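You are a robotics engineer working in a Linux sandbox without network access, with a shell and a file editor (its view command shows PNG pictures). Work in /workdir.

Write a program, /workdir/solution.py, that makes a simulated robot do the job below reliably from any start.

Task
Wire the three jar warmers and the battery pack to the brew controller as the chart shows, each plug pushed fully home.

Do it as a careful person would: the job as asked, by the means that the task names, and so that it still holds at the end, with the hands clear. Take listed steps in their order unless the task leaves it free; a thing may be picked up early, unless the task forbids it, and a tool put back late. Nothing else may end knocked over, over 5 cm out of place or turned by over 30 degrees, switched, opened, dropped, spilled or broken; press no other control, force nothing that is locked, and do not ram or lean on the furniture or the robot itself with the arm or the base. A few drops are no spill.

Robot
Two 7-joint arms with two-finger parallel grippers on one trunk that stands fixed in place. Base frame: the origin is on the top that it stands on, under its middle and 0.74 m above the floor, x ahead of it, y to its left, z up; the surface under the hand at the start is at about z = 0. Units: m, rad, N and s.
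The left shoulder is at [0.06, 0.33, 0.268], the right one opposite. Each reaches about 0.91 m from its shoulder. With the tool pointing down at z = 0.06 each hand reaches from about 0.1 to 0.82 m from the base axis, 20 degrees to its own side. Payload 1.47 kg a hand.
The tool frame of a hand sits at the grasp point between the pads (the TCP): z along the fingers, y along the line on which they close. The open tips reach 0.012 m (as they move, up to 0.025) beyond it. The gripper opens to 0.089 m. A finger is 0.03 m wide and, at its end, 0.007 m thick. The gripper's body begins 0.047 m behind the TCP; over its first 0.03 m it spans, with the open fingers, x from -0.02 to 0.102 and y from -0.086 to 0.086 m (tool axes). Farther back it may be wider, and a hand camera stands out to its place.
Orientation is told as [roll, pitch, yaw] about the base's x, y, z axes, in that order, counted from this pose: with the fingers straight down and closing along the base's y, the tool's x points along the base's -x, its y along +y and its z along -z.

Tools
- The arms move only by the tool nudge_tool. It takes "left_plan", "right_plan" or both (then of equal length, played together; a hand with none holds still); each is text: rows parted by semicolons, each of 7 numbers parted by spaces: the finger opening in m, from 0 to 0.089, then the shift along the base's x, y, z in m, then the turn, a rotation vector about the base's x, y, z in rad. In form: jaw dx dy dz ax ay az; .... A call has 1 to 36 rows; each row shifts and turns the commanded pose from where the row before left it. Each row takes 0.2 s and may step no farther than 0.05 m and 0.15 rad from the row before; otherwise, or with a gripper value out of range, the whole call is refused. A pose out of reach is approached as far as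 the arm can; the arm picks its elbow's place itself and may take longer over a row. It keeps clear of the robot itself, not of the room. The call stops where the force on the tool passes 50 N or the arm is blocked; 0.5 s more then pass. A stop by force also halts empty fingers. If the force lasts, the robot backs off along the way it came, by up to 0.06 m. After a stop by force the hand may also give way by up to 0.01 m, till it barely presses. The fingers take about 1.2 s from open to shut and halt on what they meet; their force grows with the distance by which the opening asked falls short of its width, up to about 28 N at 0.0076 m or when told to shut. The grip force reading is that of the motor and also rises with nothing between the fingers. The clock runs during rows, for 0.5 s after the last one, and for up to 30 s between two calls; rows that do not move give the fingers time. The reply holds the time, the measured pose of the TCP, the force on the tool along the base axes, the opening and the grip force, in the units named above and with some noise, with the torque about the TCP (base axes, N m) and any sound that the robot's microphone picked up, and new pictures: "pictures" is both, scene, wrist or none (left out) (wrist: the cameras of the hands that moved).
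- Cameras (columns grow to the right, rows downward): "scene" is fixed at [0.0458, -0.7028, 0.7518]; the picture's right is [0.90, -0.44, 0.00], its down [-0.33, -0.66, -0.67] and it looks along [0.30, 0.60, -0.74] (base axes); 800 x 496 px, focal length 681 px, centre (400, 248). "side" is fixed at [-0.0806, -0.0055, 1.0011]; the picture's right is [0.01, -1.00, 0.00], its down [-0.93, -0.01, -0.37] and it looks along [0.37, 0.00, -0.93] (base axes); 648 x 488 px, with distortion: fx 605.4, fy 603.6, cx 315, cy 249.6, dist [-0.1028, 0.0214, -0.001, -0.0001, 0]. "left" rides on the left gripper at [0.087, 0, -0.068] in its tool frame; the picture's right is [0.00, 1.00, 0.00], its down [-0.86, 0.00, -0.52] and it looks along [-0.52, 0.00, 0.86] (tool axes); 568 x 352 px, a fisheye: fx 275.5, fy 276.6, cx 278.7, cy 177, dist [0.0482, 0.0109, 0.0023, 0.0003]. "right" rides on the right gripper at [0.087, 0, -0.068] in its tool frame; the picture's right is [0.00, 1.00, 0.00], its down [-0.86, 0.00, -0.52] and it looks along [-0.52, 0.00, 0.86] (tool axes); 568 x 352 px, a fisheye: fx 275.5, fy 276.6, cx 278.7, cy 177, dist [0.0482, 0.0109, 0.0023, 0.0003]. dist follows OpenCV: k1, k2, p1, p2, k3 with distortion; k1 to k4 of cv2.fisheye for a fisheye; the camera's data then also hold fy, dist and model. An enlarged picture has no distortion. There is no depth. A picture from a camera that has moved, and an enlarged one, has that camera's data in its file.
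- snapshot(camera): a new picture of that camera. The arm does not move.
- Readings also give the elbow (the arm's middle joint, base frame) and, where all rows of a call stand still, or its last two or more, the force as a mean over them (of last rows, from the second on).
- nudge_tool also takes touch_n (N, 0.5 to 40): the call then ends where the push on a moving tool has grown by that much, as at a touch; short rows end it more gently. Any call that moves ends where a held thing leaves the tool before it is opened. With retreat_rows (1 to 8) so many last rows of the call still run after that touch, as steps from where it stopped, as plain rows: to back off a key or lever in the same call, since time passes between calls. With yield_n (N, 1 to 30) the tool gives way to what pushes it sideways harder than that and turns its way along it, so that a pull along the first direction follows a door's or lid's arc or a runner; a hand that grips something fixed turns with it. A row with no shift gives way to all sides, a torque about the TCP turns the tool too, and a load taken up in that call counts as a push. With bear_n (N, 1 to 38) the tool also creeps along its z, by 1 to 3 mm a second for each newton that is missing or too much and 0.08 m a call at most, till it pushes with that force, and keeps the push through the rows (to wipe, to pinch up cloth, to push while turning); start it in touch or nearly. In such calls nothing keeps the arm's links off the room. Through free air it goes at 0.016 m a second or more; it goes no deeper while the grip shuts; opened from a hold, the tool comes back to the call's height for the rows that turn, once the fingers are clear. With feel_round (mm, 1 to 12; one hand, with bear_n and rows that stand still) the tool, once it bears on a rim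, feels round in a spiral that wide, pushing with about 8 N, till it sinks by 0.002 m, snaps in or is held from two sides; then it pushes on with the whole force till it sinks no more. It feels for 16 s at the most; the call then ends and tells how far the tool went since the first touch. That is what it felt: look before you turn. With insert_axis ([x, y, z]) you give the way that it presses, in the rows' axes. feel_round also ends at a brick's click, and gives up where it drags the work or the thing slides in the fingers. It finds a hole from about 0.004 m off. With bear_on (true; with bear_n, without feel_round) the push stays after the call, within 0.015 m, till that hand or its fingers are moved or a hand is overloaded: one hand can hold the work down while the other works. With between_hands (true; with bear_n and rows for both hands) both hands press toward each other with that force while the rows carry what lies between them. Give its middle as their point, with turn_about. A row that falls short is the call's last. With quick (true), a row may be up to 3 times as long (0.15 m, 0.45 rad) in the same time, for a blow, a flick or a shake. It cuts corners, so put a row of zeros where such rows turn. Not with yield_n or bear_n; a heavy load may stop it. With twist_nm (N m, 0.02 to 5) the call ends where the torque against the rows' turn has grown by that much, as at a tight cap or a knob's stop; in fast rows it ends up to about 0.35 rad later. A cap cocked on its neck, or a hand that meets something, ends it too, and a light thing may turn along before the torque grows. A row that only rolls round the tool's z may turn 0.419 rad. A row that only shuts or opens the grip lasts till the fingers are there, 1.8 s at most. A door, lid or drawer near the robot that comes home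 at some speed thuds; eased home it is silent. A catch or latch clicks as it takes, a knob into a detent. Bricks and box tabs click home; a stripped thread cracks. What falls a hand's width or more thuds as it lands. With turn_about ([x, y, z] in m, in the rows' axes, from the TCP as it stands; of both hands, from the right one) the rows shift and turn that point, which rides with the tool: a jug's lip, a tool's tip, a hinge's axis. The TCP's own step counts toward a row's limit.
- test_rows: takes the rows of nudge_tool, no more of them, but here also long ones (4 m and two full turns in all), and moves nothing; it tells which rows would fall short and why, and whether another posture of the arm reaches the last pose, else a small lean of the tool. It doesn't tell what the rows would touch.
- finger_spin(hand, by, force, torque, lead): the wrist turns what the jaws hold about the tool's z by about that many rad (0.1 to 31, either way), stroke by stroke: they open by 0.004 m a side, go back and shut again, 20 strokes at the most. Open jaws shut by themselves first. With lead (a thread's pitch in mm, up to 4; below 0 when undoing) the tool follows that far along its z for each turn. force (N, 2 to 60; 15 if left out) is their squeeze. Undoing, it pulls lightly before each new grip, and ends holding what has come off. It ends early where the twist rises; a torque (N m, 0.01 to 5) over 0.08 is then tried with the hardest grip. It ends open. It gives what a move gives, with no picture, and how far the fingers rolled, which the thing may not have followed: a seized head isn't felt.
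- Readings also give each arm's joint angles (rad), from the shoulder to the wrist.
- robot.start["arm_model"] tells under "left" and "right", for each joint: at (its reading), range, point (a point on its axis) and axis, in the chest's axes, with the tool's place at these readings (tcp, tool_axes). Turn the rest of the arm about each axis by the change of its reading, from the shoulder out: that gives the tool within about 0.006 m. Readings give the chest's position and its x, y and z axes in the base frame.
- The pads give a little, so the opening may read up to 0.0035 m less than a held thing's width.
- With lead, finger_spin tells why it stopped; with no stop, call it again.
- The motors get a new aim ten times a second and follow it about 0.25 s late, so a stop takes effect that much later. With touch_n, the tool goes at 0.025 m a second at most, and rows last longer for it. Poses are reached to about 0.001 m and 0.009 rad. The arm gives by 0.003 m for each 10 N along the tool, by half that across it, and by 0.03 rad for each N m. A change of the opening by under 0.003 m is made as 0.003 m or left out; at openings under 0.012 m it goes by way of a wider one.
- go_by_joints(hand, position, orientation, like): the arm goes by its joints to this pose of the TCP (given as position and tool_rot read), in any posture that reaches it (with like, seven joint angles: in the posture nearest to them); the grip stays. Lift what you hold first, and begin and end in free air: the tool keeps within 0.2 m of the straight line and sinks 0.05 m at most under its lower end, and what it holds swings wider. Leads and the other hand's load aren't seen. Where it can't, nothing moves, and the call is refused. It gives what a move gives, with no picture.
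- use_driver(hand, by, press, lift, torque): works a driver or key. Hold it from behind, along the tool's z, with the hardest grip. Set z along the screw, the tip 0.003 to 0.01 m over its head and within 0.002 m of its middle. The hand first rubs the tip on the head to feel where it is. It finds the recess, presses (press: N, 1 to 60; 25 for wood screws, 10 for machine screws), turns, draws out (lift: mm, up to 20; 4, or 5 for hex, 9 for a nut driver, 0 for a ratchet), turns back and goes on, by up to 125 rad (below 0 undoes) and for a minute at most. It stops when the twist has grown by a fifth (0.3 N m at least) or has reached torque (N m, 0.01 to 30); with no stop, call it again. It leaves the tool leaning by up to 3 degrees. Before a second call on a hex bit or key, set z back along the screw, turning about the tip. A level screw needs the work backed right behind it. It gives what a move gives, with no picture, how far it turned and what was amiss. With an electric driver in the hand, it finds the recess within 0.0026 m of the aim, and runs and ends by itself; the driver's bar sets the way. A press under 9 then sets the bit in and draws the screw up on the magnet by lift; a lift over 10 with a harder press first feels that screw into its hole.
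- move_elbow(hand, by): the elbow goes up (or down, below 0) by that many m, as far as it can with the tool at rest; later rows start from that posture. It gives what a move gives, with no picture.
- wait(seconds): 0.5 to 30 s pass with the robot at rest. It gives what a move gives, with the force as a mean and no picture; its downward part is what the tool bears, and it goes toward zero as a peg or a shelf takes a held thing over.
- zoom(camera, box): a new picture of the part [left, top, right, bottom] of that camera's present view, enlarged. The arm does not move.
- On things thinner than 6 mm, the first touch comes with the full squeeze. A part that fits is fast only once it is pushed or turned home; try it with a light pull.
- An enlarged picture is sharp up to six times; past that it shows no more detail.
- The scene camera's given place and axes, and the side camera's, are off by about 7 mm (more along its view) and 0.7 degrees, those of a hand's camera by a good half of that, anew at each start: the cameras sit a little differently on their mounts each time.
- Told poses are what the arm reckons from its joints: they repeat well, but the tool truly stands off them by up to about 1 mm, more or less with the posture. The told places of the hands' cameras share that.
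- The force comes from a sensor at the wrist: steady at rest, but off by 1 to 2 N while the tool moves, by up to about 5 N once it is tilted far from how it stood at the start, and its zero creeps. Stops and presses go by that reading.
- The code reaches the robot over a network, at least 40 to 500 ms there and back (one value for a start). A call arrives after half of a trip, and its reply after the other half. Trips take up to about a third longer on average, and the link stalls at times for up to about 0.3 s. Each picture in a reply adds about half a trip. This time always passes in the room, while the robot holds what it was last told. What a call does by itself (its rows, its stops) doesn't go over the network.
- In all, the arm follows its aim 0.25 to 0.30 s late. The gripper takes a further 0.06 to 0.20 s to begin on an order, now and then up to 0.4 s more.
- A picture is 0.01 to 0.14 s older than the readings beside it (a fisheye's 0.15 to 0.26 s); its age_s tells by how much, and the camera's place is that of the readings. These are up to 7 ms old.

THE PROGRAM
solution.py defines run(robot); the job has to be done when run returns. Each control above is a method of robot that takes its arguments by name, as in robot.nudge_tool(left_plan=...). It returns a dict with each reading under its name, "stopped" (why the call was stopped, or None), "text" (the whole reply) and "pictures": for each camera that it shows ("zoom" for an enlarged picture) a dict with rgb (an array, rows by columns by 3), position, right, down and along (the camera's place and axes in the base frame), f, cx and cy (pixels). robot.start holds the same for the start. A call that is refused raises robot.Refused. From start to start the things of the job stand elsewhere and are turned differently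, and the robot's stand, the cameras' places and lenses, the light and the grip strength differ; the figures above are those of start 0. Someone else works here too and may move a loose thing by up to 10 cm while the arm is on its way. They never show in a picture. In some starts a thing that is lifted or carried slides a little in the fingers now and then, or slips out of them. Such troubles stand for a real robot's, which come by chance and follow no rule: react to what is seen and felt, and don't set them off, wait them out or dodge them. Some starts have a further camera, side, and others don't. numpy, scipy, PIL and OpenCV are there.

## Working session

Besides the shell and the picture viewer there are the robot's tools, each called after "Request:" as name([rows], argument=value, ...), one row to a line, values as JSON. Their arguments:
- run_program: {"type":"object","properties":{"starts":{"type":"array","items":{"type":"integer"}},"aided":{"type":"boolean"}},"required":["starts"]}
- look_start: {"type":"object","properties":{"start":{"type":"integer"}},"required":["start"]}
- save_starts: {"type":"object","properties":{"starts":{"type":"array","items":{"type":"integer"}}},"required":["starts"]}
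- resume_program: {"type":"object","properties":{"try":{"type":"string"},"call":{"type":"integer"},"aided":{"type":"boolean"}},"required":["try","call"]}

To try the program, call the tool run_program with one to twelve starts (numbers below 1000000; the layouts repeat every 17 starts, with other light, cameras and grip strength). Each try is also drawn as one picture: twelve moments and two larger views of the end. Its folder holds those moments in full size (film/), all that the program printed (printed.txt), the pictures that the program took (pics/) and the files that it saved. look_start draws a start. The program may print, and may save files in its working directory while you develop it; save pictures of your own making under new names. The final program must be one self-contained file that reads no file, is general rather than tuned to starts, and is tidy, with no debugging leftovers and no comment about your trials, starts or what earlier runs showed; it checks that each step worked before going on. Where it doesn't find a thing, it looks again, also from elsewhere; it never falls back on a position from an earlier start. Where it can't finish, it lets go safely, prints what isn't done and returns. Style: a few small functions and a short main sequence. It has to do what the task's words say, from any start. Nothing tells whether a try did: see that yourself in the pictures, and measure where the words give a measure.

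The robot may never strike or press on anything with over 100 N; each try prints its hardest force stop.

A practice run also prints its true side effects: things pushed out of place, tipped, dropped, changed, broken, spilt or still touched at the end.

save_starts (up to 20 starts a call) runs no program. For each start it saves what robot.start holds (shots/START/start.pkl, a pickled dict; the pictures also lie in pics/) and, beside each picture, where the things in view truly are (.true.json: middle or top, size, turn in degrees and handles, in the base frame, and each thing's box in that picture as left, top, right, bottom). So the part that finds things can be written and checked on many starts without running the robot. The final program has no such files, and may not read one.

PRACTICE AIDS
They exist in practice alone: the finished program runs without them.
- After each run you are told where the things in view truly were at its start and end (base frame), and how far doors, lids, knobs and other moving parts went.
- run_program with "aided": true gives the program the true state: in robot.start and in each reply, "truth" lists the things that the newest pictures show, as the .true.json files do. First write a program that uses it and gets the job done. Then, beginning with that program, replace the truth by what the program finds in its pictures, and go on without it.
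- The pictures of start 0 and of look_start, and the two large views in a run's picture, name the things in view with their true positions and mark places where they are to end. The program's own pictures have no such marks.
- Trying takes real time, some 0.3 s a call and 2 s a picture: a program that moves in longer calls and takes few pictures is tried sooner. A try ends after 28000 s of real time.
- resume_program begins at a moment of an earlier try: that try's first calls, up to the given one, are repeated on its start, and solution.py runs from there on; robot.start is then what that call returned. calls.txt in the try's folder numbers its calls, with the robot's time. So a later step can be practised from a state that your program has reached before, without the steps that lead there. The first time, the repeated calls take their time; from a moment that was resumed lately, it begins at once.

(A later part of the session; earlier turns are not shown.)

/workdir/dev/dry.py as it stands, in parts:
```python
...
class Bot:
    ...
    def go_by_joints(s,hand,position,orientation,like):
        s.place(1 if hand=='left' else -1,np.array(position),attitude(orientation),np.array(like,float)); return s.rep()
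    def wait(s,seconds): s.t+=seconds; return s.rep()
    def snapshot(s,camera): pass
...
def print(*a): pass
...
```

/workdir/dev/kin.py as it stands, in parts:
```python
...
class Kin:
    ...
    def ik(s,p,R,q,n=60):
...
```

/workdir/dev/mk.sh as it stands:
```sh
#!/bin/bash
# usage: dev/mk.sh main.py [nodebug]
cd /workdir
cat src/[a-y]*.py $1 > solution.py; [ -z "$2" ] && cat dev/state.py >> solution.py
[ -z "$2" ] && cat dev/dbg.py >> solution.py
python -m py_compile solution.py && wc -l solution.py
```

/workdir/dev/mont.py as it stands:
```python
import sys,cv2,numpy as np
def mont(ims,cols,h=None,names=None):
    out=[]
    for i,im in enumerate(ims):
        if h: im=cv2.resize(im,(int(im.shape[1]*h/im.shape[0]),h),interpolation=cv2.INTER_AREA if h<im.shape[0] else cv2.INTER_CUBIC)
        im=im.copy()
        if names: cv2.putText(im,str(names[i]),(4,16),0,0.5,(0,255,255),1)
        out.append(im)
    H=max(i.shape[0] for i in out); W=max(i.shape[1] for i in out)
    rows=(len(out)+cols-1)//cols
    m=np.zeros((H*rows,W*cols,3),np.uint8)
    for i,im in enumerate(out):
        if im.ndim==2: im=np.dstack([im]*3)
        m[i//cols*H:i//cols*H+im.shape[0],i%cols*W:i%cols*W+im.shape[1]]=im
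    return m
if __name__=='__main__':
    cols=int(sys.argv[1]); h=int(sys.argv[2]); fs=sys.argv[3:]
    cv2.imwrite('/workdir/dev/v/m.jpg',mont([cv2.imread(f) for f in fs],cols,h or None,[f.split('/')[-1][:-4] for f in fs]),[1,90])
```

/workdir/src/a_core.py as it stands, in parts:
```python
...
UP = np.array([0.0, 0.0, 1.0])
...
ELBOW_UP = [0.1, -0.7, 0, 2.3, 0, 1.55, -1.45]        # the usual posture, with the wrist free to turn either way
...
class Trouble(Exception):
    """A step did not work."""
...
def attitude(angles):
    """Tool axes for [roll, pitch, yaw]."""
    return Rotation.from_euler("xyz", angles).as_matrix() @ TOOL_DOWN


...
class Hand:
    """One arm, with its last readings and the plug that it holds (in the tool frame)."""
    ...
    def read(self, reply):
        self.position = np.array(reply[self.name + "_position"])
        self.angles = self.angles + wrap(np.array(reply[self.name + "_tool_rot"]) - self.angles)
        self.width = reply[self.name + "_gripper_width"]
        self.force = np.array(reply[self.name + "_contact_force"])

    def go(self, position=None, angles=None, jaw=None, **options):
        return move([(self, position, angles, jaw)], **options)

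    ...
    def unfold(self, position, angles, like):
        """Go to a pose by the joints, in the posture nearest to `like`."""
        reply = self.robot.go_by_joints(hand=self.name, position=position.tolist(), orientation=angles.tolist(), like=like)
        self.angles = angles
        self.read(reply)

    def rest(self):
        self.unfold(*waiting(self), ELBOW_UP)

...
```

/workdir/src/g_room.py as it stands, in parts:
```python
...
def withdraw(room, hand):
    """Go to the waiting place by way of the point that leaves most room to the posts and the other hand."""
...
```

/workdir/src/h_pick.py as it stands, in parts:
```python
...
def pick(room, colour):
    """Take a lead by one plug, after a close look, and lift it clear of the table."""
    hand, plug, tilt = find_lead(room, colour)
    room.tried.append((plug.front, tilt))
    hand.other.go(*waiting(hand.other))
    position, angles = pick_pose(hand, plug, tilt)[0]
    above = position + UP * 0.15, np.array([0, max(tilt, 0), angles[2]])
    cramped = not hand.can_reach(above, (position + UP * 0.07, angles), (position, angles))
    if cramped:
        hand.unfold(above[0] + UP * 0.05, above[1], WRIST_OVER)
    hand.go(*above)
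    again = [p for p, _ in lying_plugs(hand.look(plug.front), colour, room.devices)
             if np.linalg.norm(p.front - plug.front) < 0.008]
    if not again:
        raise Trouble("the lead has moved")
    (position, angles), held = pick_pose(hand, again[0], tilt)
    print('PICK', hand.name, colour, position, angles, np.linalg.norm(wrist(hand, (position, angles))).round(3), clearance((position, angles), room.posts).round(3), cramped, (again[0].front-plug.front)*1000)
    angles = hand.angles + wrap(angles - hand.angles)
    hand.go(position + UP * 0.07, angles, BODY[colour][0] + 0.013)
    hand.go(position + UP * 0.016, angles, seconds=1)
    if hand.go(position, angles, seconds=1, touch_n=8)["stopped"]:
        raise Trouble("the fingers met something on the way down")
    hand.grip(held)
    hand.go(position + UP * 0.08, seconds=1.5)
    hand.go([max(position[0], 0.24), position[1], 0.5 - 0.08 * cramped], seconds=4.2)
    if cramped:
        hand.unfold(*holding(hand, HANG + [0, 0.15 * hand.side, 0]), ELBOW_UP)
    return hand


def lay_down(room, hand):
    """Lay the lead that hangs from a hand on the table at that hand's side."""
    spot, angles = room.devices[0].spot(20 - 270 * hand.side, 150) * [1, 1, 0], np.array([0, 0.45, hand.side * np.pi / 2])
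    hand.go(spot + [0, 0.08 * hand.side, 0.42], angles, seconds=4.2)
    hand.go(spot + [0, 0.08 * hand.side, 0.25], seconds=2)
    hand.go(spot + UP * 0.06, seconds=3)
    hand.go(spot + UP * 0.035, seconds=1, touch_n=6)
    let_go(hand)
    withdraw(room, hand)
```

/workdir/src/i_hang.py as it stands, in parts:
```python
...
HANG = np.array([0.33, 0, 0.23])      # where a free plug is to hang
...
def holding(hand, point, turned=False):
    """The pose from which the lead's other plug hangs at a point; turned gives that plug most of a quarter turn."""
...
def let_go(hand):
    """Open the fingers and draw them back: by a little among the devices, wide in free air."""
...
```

```bash
cd /workdir && cat dev/lg.py dev/sum.py dev/t13.py dev/kin.py && python dev/lg.py 020_start26 28 42
```

```text
import sys,re
run=sys.argv[1]; a=int(sys.argv[2]) if len(sys.argv)>2 else 0; b=int(sys.argv[3]) if len(sys.argv)>3 else 9999
n=0
for l in open(f'/workdir/runs/{run}/log.txt'):
    m=re.match(r'  \[(\d+)\]',l)
    if m: n=int(m[1])
    if not a<=n<=b or re.search(r'\] (zoom|snapshot|test_rows: every)',l): continue
    l=re.sub(r"'stops so far[^']*',? ?",'',l); l=re.sub(r"\{'hand'.*?\}",'',l)
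    l=re.sub(r' q\[.*?\]','',l); l=re.sub(r'(?<![0-9])0\.','.',l.replace('nudge_tool ','')).replace(', ',',').replace('the commanded pose is now the measured one','')
    print(l.rstrip()[:330])
import sys,glob,re
for d in sorted(glob.glob(f'/workdir/runs/{sys.argv[1]}*')):
    print('==',d.split('/')[-1])
    skip=sys.argv[2].split(',') if len(sys.argv)>2 else []
    for l in open(d+'/log.txt'):
        if l.startswith(('  [','/work')) or any(l.startswith(s) for s in skip):
            m=re.search(r"heard: (?!snap)[^']*|stopped in row[^']*(force|block|left the)[^']*",l)
            if m: print('   !',l[:8],m[0][:150])
            continue
        l=re.sub(r'(?<![0-9])0\.','.',l).replace(', ',',').replace('front-socket','fs')
        print(re.sub(r' +',' ',l.rstrip())[:200])
from off import *
from kin import Kin
K=Kin('left')
def dev(q0,q1):
    P=np.array([K.fk(np.array(q0)+(np.array(q1)-q0)*t)[0] for t in np.linspace(0,1,21)])
    a,b=P[0],P[-1]; d=b-a; t=np.clip((P-a)@d/(d@d+1e-9),0,1)
    return np.linalg.norm(P-a-np.outer(t,d),axis=1).max().round(3),(P[:,2].min()-min(a[2],b[2])).round(3)
qin=[0.19,-0.81,-0.29,2.43,0.33,1.52,-1.61]; qf=[0.58,-0.57,0.28,2.59,-2.47,-0.99,1.71]
print('in',dev(qin,qf))
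for q0 in ([0.44,-0.53,0.3,2.54,-2.47,-1.03,1.61],[0.59,-0.34,0.23,2.88,-2.19,-0.59,1.24]):
  p0,R0=K.fk(np.array(q0))[:2]
  for p,a in ((p0,[0,.45,1.23]),([.31,.27,.38],[0,.5,1.57]),([.31,.27,.34],[0,.545,1.57]),([.3,.1,.3],[0,.45,1.23]),([.3,.1,.2],[0,.45,1.23]),([.4,.1,.4],[0,0,1.23]),([.4,.1,.5],[0,0,1.23]),([.33,.4,.36],[0,0,1.57]),([.33,0,.6],[0,1.05,1.57]),([.45,.2,.45],[0,0,1.57])):
    q1,ok=K.ik(np.array(p),attitude(a),np.array(ELBOW_UP,float),100); print(np.round(p0,2),np.round(p,2),a,ok,q1.round(2),dev(q0,q1))
from tools import *
st=load('/workdir/shots/0/start.pkl')
class Kin:
    def __init__(s,side):
        m=st['arm_model'][side]; s.at=np.array(m['at']); s.lim=np.array(m['range']); s.pt=np.array(m['point'])+[0,0,0.268]
        s.ax=np.array(m['axis']); s.ax/=np.linalg.norm(s.ax,axis=1,keepdims=True)
        s.tcp=np.array(m['tcp'])+[0,0,0.268]; s.R0=Rot.from_matrix(np.array(m['tool_axes']).T).as_matrix()
    def fk(s,q):
        R=np.eye(3); t=np.zeros(3); P=[];A=[]
        Qs=Rot.from_rotvec(s.ax*(q-s.at)[:,None]).as_matrix()
        for i in range(7):
            P.append(R@s.pt[i]+t); A.append(R@s.ax[i])
            Q=Qs[i]; t=t+R@(s.pt[i]-Q@s.pt[i]); R=R@Q
        return R@s.tcp+t,R@s.R0,np.array(P),np.array(A)
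    def ik(s,p,R,q,n=60):
        q=q.copy()
        for _ in range(n):
            p1,R1,P,A=s.fk(q)
            e=np.r_[p-p1,0.3*Rot.from_matrix(R@R1.T).as_rotvec()]
            if np.linalg.norm(e)<2e-4: return q,True
            J=np.r_[np.cross(A,p1-P).T,0.3*A.T]
            dq=J.T@np.linalg.solve(J@J.T+1e-4*np.eye(6),e)
            q=np.clip(q+dq*min(1,0.4/np.abs(dq).max()),s.lim[:,0],s.lim[:,1])
        return q,False
def frame(d,u,a):
    d=np.array(d,float);u=np.array(u,float)
    x=d*np.sin(a)+u*np.cos(a); z=d*np.cos(a)-u*np.sin(a)
    return np.c_[x,np.cross(z,x),z]
def up(az,a=30): return frame([0,0,-1],[np.cos(np.radians(az)),np.sin(np.radians(az)),0],np.radians(a))
  [28] test_rows: left hand would fall short: row 8,9,10,11,12 (row 8: the arm would meet the robot's body; short by .01 m and .0 rad; another posture of the arm reaches the last pose)
  [29] t=53.2 go_by_joints L p[.0918,.0749,.2302] r[-.002,.452,1.217] f[.2,.9,-.4] w.0887/.0
  [30] t=54.5 L p[.0917,.0747,.181] r[.004,.448,1.215] f[.3,.7,-.4] w.0887/.0
PICK left red [.0931 .0761 .0305] [-.0008  .4494  1.2328] .167 .011 True [1.8591 1.2983 .0131]
  [32] t=56.5 L p[.0931,.0764,.1] r[-.002,.445,1.227] f[.3,.4,-.3] w.0261/.0
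  [33] t=58.1 L p[.0932,.0758,.0469] r[.002,.454,1.236] f[.1,.4,-.5] w.0261/.1
  [34] t=60.1 L p[.093,.0767,.0309] r[-.005,.451,1.234] f[.3,.6,-.1] w.0261/.1 {'touch_n': 8}
  [35] t=61.5 L p[.0929,.0768,.0309] r[-.005,.451,1.234] f[-.1,.6,.2] w.0133/27.5
  [36] t=63.8 L p[.0936,.0748,.1105] r[-.007,.452,1.234] f[-.1,.3,-.7] w.0133/27.9
  [37] t=68.7 L p[.239,.0764,.4197] r[-.005,.448,1.234] f[.0,.5,-1.0] w.0128/28.5
Traceback (most recent call last):
  File "solution.py",line 1242,in run
    try: return _run(_Log(robot))
                ~~~~^^^^^^^^^^^^^
  File "solution.py",line 1173,in run
    h=pick(room,colour); print('PICKED',colour,robot.n); robot.snapshot(camera='scene')
  File "solution.py",line 868,in pick
    hand.unfold(*holding(hand,HANG + [0,.15 * hand.side,0]),ELBOW_UP)
    ~~~~~~~~~~~^^^^^^^^^^^^^^^^^^^^^^^^^^^^^^^^^^^^^^^^^^^^^^^^^^^^^^^^^^^
  File "solution.py",line 142,in unfold
    reply = self.robot.go_by_joints(hand=self.name,position=position.tolist(),orientation=angles.tolist(),like=like)
  File "solution.py",line 1224,in call
    rep=fn(**kw)
Refused: it found no way there; nothing moved
```

```bash
cd /workdir && cat > dev/e13.py <<'E'


def run(robot):
    robot.start=dict(robot.wait(seconds=0.5)); robot.start['pictures']={n:robot.snapshot(camera=n)['pictures'][n] for n in ('left','right')}
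    hands=[Hand(robot,'left'),Hand(robot,'right')]; hands[0].other,hands[1].other=hands[::-1]
    h=hands[0]; h.jaw=0; p=h.position.copy(); a=h.angles.copy()
    for here in ([0.12,0.075,0.2],[0.2,0.1,0.3],[0.3,0.2,0.4]):
        h.go(here,seconds=3)
        for q,b in (([0.4,0.1,0.4],[0,0,1.23]),([0.3,0.1,0.3],a),([0.4,0.2,0.3],[0,0,1.23]),([0.4,0.3,0.4],[0,0,1.57]),([0.4,0.3,0.4],[0,-0.5,1.57]),([0.3,0.1,0.2],a),([0.33,0,0.6],[0,1.05,1.57])):
          for like in (ELBOW_UP,None):
            try:
                kw=dict(like=like) if like else {}
                if not like: continue
                robot.go_by_joints(hand='left',position=list(q),orientation=list(map(float,b)),**kw); print('OK',here,q,b); robot.snapshot(camera='scene'); return
            except robot.Refused as e: print('refused',here,q,b,e)
E
dev/mk.sh dev/e13.py
```

```text
1239 solution.py
```

Request:
resume_program(try="020_start26", call=36, aided=true)

```text
start 26: the program ran to its end; ended at 79 s after 27 calls; force stops 0; side effects: red lead0 b is still touched; picture: runs/022_start26/film.png
truly, at the start (base frame, m): red lead middle [0.104, 0.169, 0.003]; red plug middle [0.052, 0.084, 0.007], turned 161.0 degrees; red plug middle [0.09, 0.07, 0.007], turned 161.0 degrees; red lead middle [0.35, -0.366, 0.003]; red plug middle [0.331, -0.269, 0.007], turned -180.0 degrees; red plug middle [0.371, -0.269, 0.007], turned 180.0 degrees; red lead middle [0.343, 0.262, 0.003]; red plug middle [0.317, 0.166, 0.007], turned 177.0 degrees; red plug middle [0.356, 0.164, 0.007], turned 176.0 degrees; blue lead middle [0.423, -0.367, 0.003]; blue plug middle [0.403, -0.267, 0.007], turned -180.0 degrees; blue plug middle [0.443, -0.267, 0.007], turned 180.0 degrees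; blue lead middle [0.193, 0.247, 0.003]; blue plug middle [0.21, 0.147, 0.007], turned -159.0 degrees; blue plug middle [0.247, 0.161, 0.007], turned -160.0 degrees; blue lead middle [0.429, 0.263, 0.003]
truly, at the end (base frame, m): red lead middle [0.342, 0.258, 0.248]; red plug middle [0.353, 0.277, 0.077], turned -12.0 degrees; red plug middle [0.297, 0.194, 0.376], turned 161.0 degrees; red lead middle [0.35, -0.366, 0.003]; red plug middle [0.331, -0.269, 0.007], turned -180.0 degrees; red plug middle [0.371, -0.269, 0.007], turned 180.0 degrees; red lead middle [0.343, 0.262, 0.003]; red plug middle [0.317, 0.166, 0.007], turned 177.0 degrees; red plug middle [0.356, 0.164, 0.007], turned 176.0 degrees; blue lead middle [0.423, -0.367, 0.003]; blue plug middle [0.403, -0.267, 0.007], turned -180.0 degrees; blue plug middle [0.443, -0.267, 0.007], turned 180.0 degrees; blue lead middle [0.194, 0.247, 0.003]; blue plug middle [0.21, 0.147, 0.007], turned -161.0 degrees; blue plug middle [0.247, 0.161, 0.007], turned -160.0 degrees; blue lead middle [0.429, 0.263, 0.003]
```

```bash
cd /workdir && grep -v "^  \[" runs/022_start26/log.txt | cut -c1-200; grep "^  \[" runs/022_start26/log.txt | cut -c1-260 | tail -8
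```

```text
refused [0.12, 0.075, 0.2] [0.4, 0.1, 0.4] [0, 0, 1.23] it found no way there; nothing moved
refused [0.12, 0.075, 0.2] [0.3, 0.1, 0.3] [-0.007  0.452  1.234] it found no way there; nothing moved
refused [0.12, 0.075, 0.2] [0.4, 0.2, 0.3] [0, 0, 1.23] it found no way there; nothing moved
refused [0.12, 0.075, 0.2] [0.4, 0.3, 0.4] [0, 0, 1.57] it found no way there; nothing moved
refused [0.12, 0.075, 0.2] [0.4, 0.3, 0.4] [0, -0.5, 1.57] it found no way there; nothing moved
refused [0.12, 0.075, 0.2] [0.3, 0.1, 0.2] [-0.007  0.452  1.234] it found no way there; nothing moved
refused [0.12, 0.075, 0.2] [0.33, 0, 0.6] [0, 1.05, 1.57] it found no way there; nothing moved
refused [0.2, 0.1, 0.3] [0.4, 0.1, 0.4] [0, 0, 1.23] it found no way there; nothing moved
refused [0.2, 0.1, 0.3] [0.3, 0.1, 0.3] [-0.007  0.452  1.234] it found no way there; nothing moved
refused [0.2, 0.1, 0.3] [0.4, 0.2, 0.3] [0, 0, 1.23] it found no way there; nothing moved
refused [0.2, 0.1, 0.3] [0.4, 0.3, 0.4] [0, 0, 1.57] it found no way there; nothing moved
refused [0.2, 0.1, 0.3] [0.4, 0.3, 0.4] [0, -0.5, 1.57] it found no way there; nothing moved
refused [0.2, 0.1, 0.3] [0.3, 0.1, 0.2] [-0.007  0.452  1.234] it found no way there; nothing moved
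refused [0.2, 0.1, 0.3] [0.33, 0, 0.6] [0, 1.05, 1.57] it found no way there; nothing moved
refused [0.3, 0.2, 0.4] [0.4, 0.1, 0.4] [0, 0, 1.23] it found no way there; nothing moved
refused [0.3, 0.2, 0.4] [0.3, 0.1, 0.3] [-0.007  0.452  1.234] it found no way there; nothing moved
refused [0.3, 0.2, 0.4] [0.4, 0.2, 0.3] [0, 0, 1.23] it found no way there; nothing moved
refused [0.3, 0.2, 0.4] [0.4, 0.3, 0.4] [0, 0, 1.57] it found no way there; nothing moved
refused [0.3, 0.2, 0.4] [0.4, 0.3, 0.4] [0, -0.5, 1.57] it found no way there; nothing moved
refused [0.3, 0.2, 0.4] [0.3, 0.1, 0.2] [-0.007  0.452  1.234] it found no way there; nothing moved
refused [0.3, 0.2, 0.4] [0.33, 0, 0.6] [0, 1.05, 1.57] it found no way there; nothing moved
  [1] t=65.0 wait {'seconds': 0.5} 
  [2] snapshot left
  [3] snapshot right
  [4] t=69.0 nudge_tool L p[0.1199, 0.0752, 0.1994] r[-0.003, 0.445, 1.234] f[-0.1, 0.6, -0.8] w0.0128/27.8 q[0.46, -0.48, 0.3, 2.64, -2.43, -0.91, 1.54]  
  [12] t=73.7 nudge_tool L p[0.1999, 0.0999, 0.3002] r[-0.003, 0.445, 1.234] f[-0.2, 0.4, -0.8] w0.0128/27.5 q[0.35, -0.38, 0.17, 2.27, -2.6, -1.21, 1.56]  
  [20] t=78.3 nudge_tool L p[0.3005, 0.2003, 0.4011] r[-0.003, 0.443, 1.234] f[0.1, 0.4, -0.7] w0.0128/27.9 q[0.2, -0.16, -0.07, 1.81, -2.72, -1.59, 1.35]  
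```

```bash
cd /workdir && sed -i 's/h.jaw=0; p=/p=/' dev/e13.py && dev/mk.sh dev/e13.py
```

```text
1239 solution.py
```

Request:
resume_program(try="020_start26", call=32)

```text
start 26: the program ran to its end; ended at 67 s after 6 calls; force stops 0; side effects: none; picture: runs/023_start26/film.png
truly, at the start (base frame, m): red lead middle [0.104, 0.169, 0.003]; red plug middle [0.052, 0.084, 0.007], turned 161.0 degrees; red plug middle [0.09, 0.07, 0.007], turned 161.0 degrees; red lead middle [0.35, -0.366, 0.003]; red plug middle [0.331, -0.269, 0.007], turned -180.0 degrees; red plug middle [0.371, -0.269, 0.007], turned 180.0 degrees; red lead middle [0.343, 0.262, 0.003]; red plug middle [0.317, 0.166, 0.007], turned 177.0 degrees; red plug middle [0.356, 0.164, 0.007], turned 176.0 degrees; blue lead middle [0.423, -0.367, 0.003]; blue plug middle [0.403, -0.267, 0.007], turned -180.0 degrees; blue plug middle [0.443, -0.267, 0.007], turned 180.0 degrees; blue lead middle [0.193, 0.247, 0.003]; blue plug middle [0.21, 0.147, 0.007], turned -159.0 degrees; blue plug middle [0.247, 0.161, 0.007], turned -160.0 degrees; blue lead middle [0.429, 0.263, 0.003]
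truly, at the end (base frame, m): red lead middle [0.104, 0.169, 0.003]; red plug middle [0.052, 0.084, 0.007], turned 161.0 degrees; red plug middle [0.09, 0.07, 0.007], turned 161.0 degrees; red lead middle [0.35, -0.366, 0.003]; red plug middle [0.331, -0.269, 0.007], turned -180.0 degrees; red plug middle [0.371, -0.269, 0.007], turned 180.0 degrees; red lead middle [0.343, 0.262, 0.003]; red plug middle [0.317, 0.166, 0.007], turned 177.0 degrees; red plug middle [0.356, 0.164, 0.007], turned 176.0 degrees; blue lead middle [0.423, -0.367, 0.003]; blue plug middle [0.403, -0.267, 0.007], turned -180.0 degrees; blue plug middle [0.443, -0.267, 0.007], turned 180.0 degrees; blue lead middle [0.193, 0.247, 0.003]; blue plug middle [0.21, 0.147, 0.007], turned -159.0 degrees; blue plug middle [0.247, 0.161, 0.007], turned -160.0 degrees; blue lead middle [0.429, 0.263, 0.003]
```

```bash
cd /workdir && cut -c1-260 runs/023_start26/log.txt; cat runs/023_start26/calls.txt | tail -5
```

```text
  [1] t=57.6 wait {'seconds': 0.5} 
  [2] snapshot left
  [3] snapshot right
  [4] t=61.7 nudge_tool L p[0.1201, 0.0751, 0.2006] r[-0.003, 0.445, 1.227] f[0.0, 0.5, -0.3] w0.0261/0.0 q[0.56, -0.46, 0.23, 2.62, -2.47, -0.89, 1.59]  
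  [5] t=66.6 go_by_joints L p[0.3998, 0.0998, 0.3997] r[-0.002, 0.003, 1.232] f[0.1, 0.6, -0.1] w0.0261/0.2 q[0.66, -0.2, -0.06, 1.77, -0.01, 1.58, -1.3] {'hand': 'left', 'position': [0.4, 0.1, 0.4], 'orientation': [0.0, 0.0, 1.23], 'like': [0.1, -0.7, 0, 2.3,
OK [0.12, 0.075, 0.2] [0.4, 0.1, 0.4] [0, 0, 1.23]
  [6] snapshot scene
34 57.7 s snapshot
35 57.9 s snapshot
36 61.7 s nudge_tool
37 66.6 s go_by_joints
38 66.7 s snapshot
```

```bash
cd /workdir && cat > dev/t14.py <<'E'
from off import *
from kin import Kin
K=Kin('left'); print(K.lim.round(2).tolist())
q=np.array([0.59,-0.34,0.23,2.88,-2.19,-0.59,1.24]); p0=np.array([0.0936,0.075,0.11]); a0=np.array([0,.45,1.234])
for sx,sy in ((0.38,0.25),(0.43,0.25),(0.33,0.2)):
  q1=q.copy(); p=p0; a=a0
  for p2,a2 in (([.24,.076,.42],a0),([sx,sy+.08,.42],[0,.45,1.57]),([sx,sy+.08,.25],[0,.45,1.57]),([sx,sy,.035],[0,.45,1.57]),([sx,sy,.26],[0,.45,1.57]),([.33,.4,.36],[0,0,1.57])):
    p2=np.array(p2);a2=np.array(a2)
    for t in np.linspace(0,1,12): q1,ok=K.ik(p+(p2-p)*t,attitude(a+(a2-a)*t),q1)
    p,a=p2,a2; print(p2,a2,ok,q1.round(2))
E
cd dev && python t14.py
```

```text
[[-3.05, 3.05], [-2.02, 2.06], [-3.05, 3.05], [-0.05, 3.16], [-3.05, 3.05], [-1.66, 3.11], [-3.05, 3.05]]
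[0.24  0.076 0.42 ] [0.    0.45  1.234] True [ 0.31 -0.19  0.24  1.74 -2.66 -1.5   1.77]
[0.38 0.33 0.42] [0.   0.45 1.57] False [-0.08  0.06 -0.25  1.52 -2.7  -1.66  1.27]
[0.38 0.33 0.25] [0.   0.45 1.57] True [-0.14  0.08 -0.23  2.01 -2.68 -1.26  1.02]
[0.38  0.25  0.035] [0.   0.45 1.57] True [-0.14  0.42 -0.08  2.31 -2.34 -0.68  0.65]
[0.38 0.25 0.26] [0.   0.45 1.57] True [ 0.02  0.01 -0.15  2.04 -2.66 -1.2   1.24]
[0.33 0.4  0.36] [0.   0.   1.57] False [-0.6  -0.16  0.29  1.83 -3.05 -1.47  1.25]
[0.24  0.076 0.42 ] [0.    0.45  1.234] True [ 0.31 -0.19  0.24  1.74 -2.66 -1.5   1.77]
[0.43 0.33 0.42] [0.   0.45 1.57] False [-0.35  0.25  0.1   1.26 -2.73 -1.66  1.37]
[0.43 0.33 0.25] [0.   0.45 1.57] True [-0.55  0.24  0.29  1.8  -2.76 -1.26  1.16]
[0.43  0.25  0.035] [0.   0.45 1.57] True [-0.44  0.57  0.34  2.05 -2.7  -0.66  1.07]
[0.43 0.25 0.26] [0.   0.45 1.57] True [-0.4   0.18  0.34  1.83 -2.72 -1.2   1.34]
[0.33 0.4  0.36] [0.   0.   1.57] False [-0.73 -0.17  0.4   1.83 -3.05 -1.47  1.23]
[0.24  0.076 0.42 ] [0.    0.45  1.234] True [ 0.31 -0.19  0.24  1.74 -2.66 -1.5   1.77]
[0.33 0.28 0.42] [0.   0.45 1.57] True [ 0.05 -0.15 -0.21  1.74 -2.73 -1.63  1.42]
[0.33 0.28 0.25] [0.   0.45 1.57] True [ 0.04 -0.13 -0.27  2.23 -2.7  -1.18  1.15]
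[0.33  0.2   0.035] [0.   0.45 1.57] True [ 0.03  0.3  -0.15  2.54 -2.15 -0.6   0.54]
[0.33 0.2  0.26] [0.   0.45 1.57] True [ 0.2  -0.16 -0.15  2.21 -2.67 -1.12  1.4 ]
[0.33 0.4  0.36] [0.   0.   1.57] False [-0.6  -0.16  0.29  1.83 -3.05 -1.47  1.25]
```

```bash
cd /workdir && python - <<'E'
import re
p='src/h_pick.py'; s=open(p).read()
s=s.replace("""        hand.unfold(*holding(hand, HANG + [0, 0.15 * hand.side, 0]), ELBOW_UP)
""","""        lay_down(room, hand)
        raise Trouble("a lead lay close to the shoulder and was moved out")
""")
s=s.replace("np.array([0, 0.45, hand.side * np.pi / 2])\n    hand.go(spot + [0, 0.08 * hand.side, 0.42]","np.array([0, 0.6, hand.side * np.pi / 2])\n    hand.go(spot + [0, 0.08 * hand.side, 0.4]")
s=s.replace("""    let_go(hand)
    withdraw(room, hand)
""","""    let_go(hand)
    hand.go(spot + UP * 0.28)
    hand.rest()
""")
open(p,'w').write(s)
E
sed -i 's/\[sx,sy+.08,.42\],\[0,.45/[sx,sy+.08,.40],[0,.6/; s/\[0,.45,1.57\]/[0,.6,1.57]/g' dev/t14.py; cd dev; python t14.py | head -14; cd ..; dev/mk.sh src/z_main.py
```

```text
[[-3.05, 3.05], [-2.02, 2.06], [-3.05, 3.05], [-0.05, 3.16], [-3.05, 3.05], [-1.66, 3.11], [-3.05, 3.05]]
[0.24  0.076 0.42 ] [0.    0.45  1.234] True [ 0.31 -0.19  0.24  1.74 -2.66 -1.5   1.77]
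[0.38 0.33 0.4 ] [0.   0.6  1.57] False [-0.1   0.07 -0.33  1.64 -2.57 -1.66  1.14]
[0.38 0.33 0.25] [0.   0.6  1.57] True [-0.16  0.14 -0.31  2.03 -2.55 -1.33  0.86]
[0.38  0.25  0.035] [0.   0.6  1.57] True [-0.18  0.51 -0.15  2.32 -2.17 -0.81  0.4 ]
[0.38 0.25 0.26] [0.   0.6  1.57] True [-0.02  0.04 -0.22  2.09 -2.51 -1.24  1.06]
[0.33 0.4  0.36] [0.   0.   1.57] False [-0.55 -0.16  0.25  1.83 -3.05 -1.47  1.26]
[0.24  0.076 0.42 ] [0.    0.45  1.234] True [ 0.31 -0.19  0.24  1.74 -2.66 -1.5   1.77]
[0.43 0.33 0.4 ] [0.   0.6  1.57] False [-0.32  0.25 -0.04  1.4  -2.57 -1.66  1.23]
[0.43 0.33 0.25] [0.   0.6  1.57] True [-0.45  0.28  0.08  1.81 -2.59 -1.33  0.99]
[0.43  0.25  0.035] [0.   0.6  1.57] True [-0.42  0.62  0.19  2.07 -2.43 -0.77  0.72]
[0.43 0.25 0.26] [0.   0.6  1.57] True [-0.33  0.21  0.15  1.87 -2.55 -1.25  1.14]
[0.33 0.4  0.36] [0.   0.   1.57] False [-0.65 -0.17  0.33  1.83 -3.05 -1.47  1.24]
[0.24  0.076 0.42 ] [0.    0.45  1.234] True [ 0.31 -0.19  0.24  1.74 -2.66 -1.5   1.77]
1285 solution.py
```

```bash
cd /workdir && sed -i 's/\[0,.6,1.57\]/[0,.3,1.57]/g' dev/t14.py; cd dev; python t14.py | grep -v "0.33 0.4 " | head -14; cd ..; sed -i 's/np.array(\[0, 0.6, hand.side \* np.pi \/ 2\])/np.array([0, 0.3, hand.side * np.pi \/ 2])/' src/h_pick.py; dev/mk.sh src/z_main.py; tail -22 src/h_pick.py
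```

```text
[[-3.05, 3.05], [-2.02, 2.06], [-3.05, 3.05], [-0.05, 3.16], [-3.05, 3.05], [-1.66, 3.11], [-3.05, 3.05]]
[0.24  0.076 0.42 ] [0.    0.45  1.234] True [ 0.31 -0.19  0.24  1.74 -2.66 -1.5   1.77]
[0.38 0.33 0.25] [0.   0.3  1.57] True [-0.03  0.03 -0.23  2.   -2.82 -1.21  1.19]
[0.38  0.25  0.035] [0.   0.3  1.57] True [-0.    0.37 -0.09  2.28 -2.54 -0.61  0.96]
[0.38 0.25 0.26] [0.   0.3  1.57] True [ 0.14 -0.01 -0.15  1.99 -2.82 -1.17  1.43]
[0.24  0.076 0.42 ] [0.    0.45  1.234] True [ 0.31 -0.19  0.24  1.74 -2.66 -1.5   1.77]
[0.43 0.33 0.25] [0.   0.3  1.57] True [-0.08  0.19 -0.16  1.79 -2.8  -1.24  1.21]
[0.43  0.25  0.035] [0.   0.3  1.57] True [-0.03  0.49 -0.03  2.07 -2.62 -0.67  1.09]
[0.43 0.25 0.26] [0.   0.3  1.57] True [ 0.09  0.16 -0.11  1.79 -2.8  -1.21  1.43]
[0.24  0.076 0.42 ] [0.    0.45  1.234] True [ 0.31 -0.19  0.24  1.74 -2.66 -1.5   1.77]
[0.33 0.28 0.4 ] [0.   0.3  1.57] True [ 0.07 -0.17 -0.12  1.76 -2.86 -1.56  1.51]
[0.33 0.28 0.25] [0.   0.3  1.57] True [ 0.06 -0.16 -0.16  2.2  -2.84 -1.15  1.34]
[0.33  0.2   0.035] [0.   0.3  1.57] True [ 0.1   0.25 -0.05  2.47 -2.46 -0.51  1.01]
[0.33 0.2  0.26] [0.   0.3  1.57] True [ 0.24 -0.15 -0.06  2.14 -2.82 -1.12  1.61]
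1285 solution.py
    hand.go(position + UP * 0.016, angles, seconds=1)
    if hand.go(position, angles, seconds=1, touch_n=8)["stopped"]:
        raise Trouble("the fingers met something on the way down")
    hand.grip(held)
    hand.go(position + UP * 0.08, seconds=1.5)
    hand.go([max(position[0], 0.24), position[1], 0.5 - 0.08 * cramped], seconds=4.2)
    if cramped:
        lay_down(room, hand)
        raise Trouble("a lead lay close to the shoulder and was moved out")
    return hand


def lay_down(room, hand):
    """Lay the lead that hangs from a hand on the table at that hand's side."""
    spot, angles = room.devices[0].spot(20 - 270 * hand.side, 150) * [1, 1, 0], np.array([0, 0.3, hand.side * np.pi / 2])
    hand.go(spot + [0, 0.08 * hand.side, 0.4], angles, seconds=4.2)
    hand.go(spot + [0, 0.08 * hand.side, 0.25], seconds=2)
    hand.go(spot + UP * 0.06, seconds=3)
    hand.go(spot + UP * 0.035, seconds=1, touch_n=6)
    let_go(hand)
    hand.go(spot + UP * 0.28)
    hand.rest()
```

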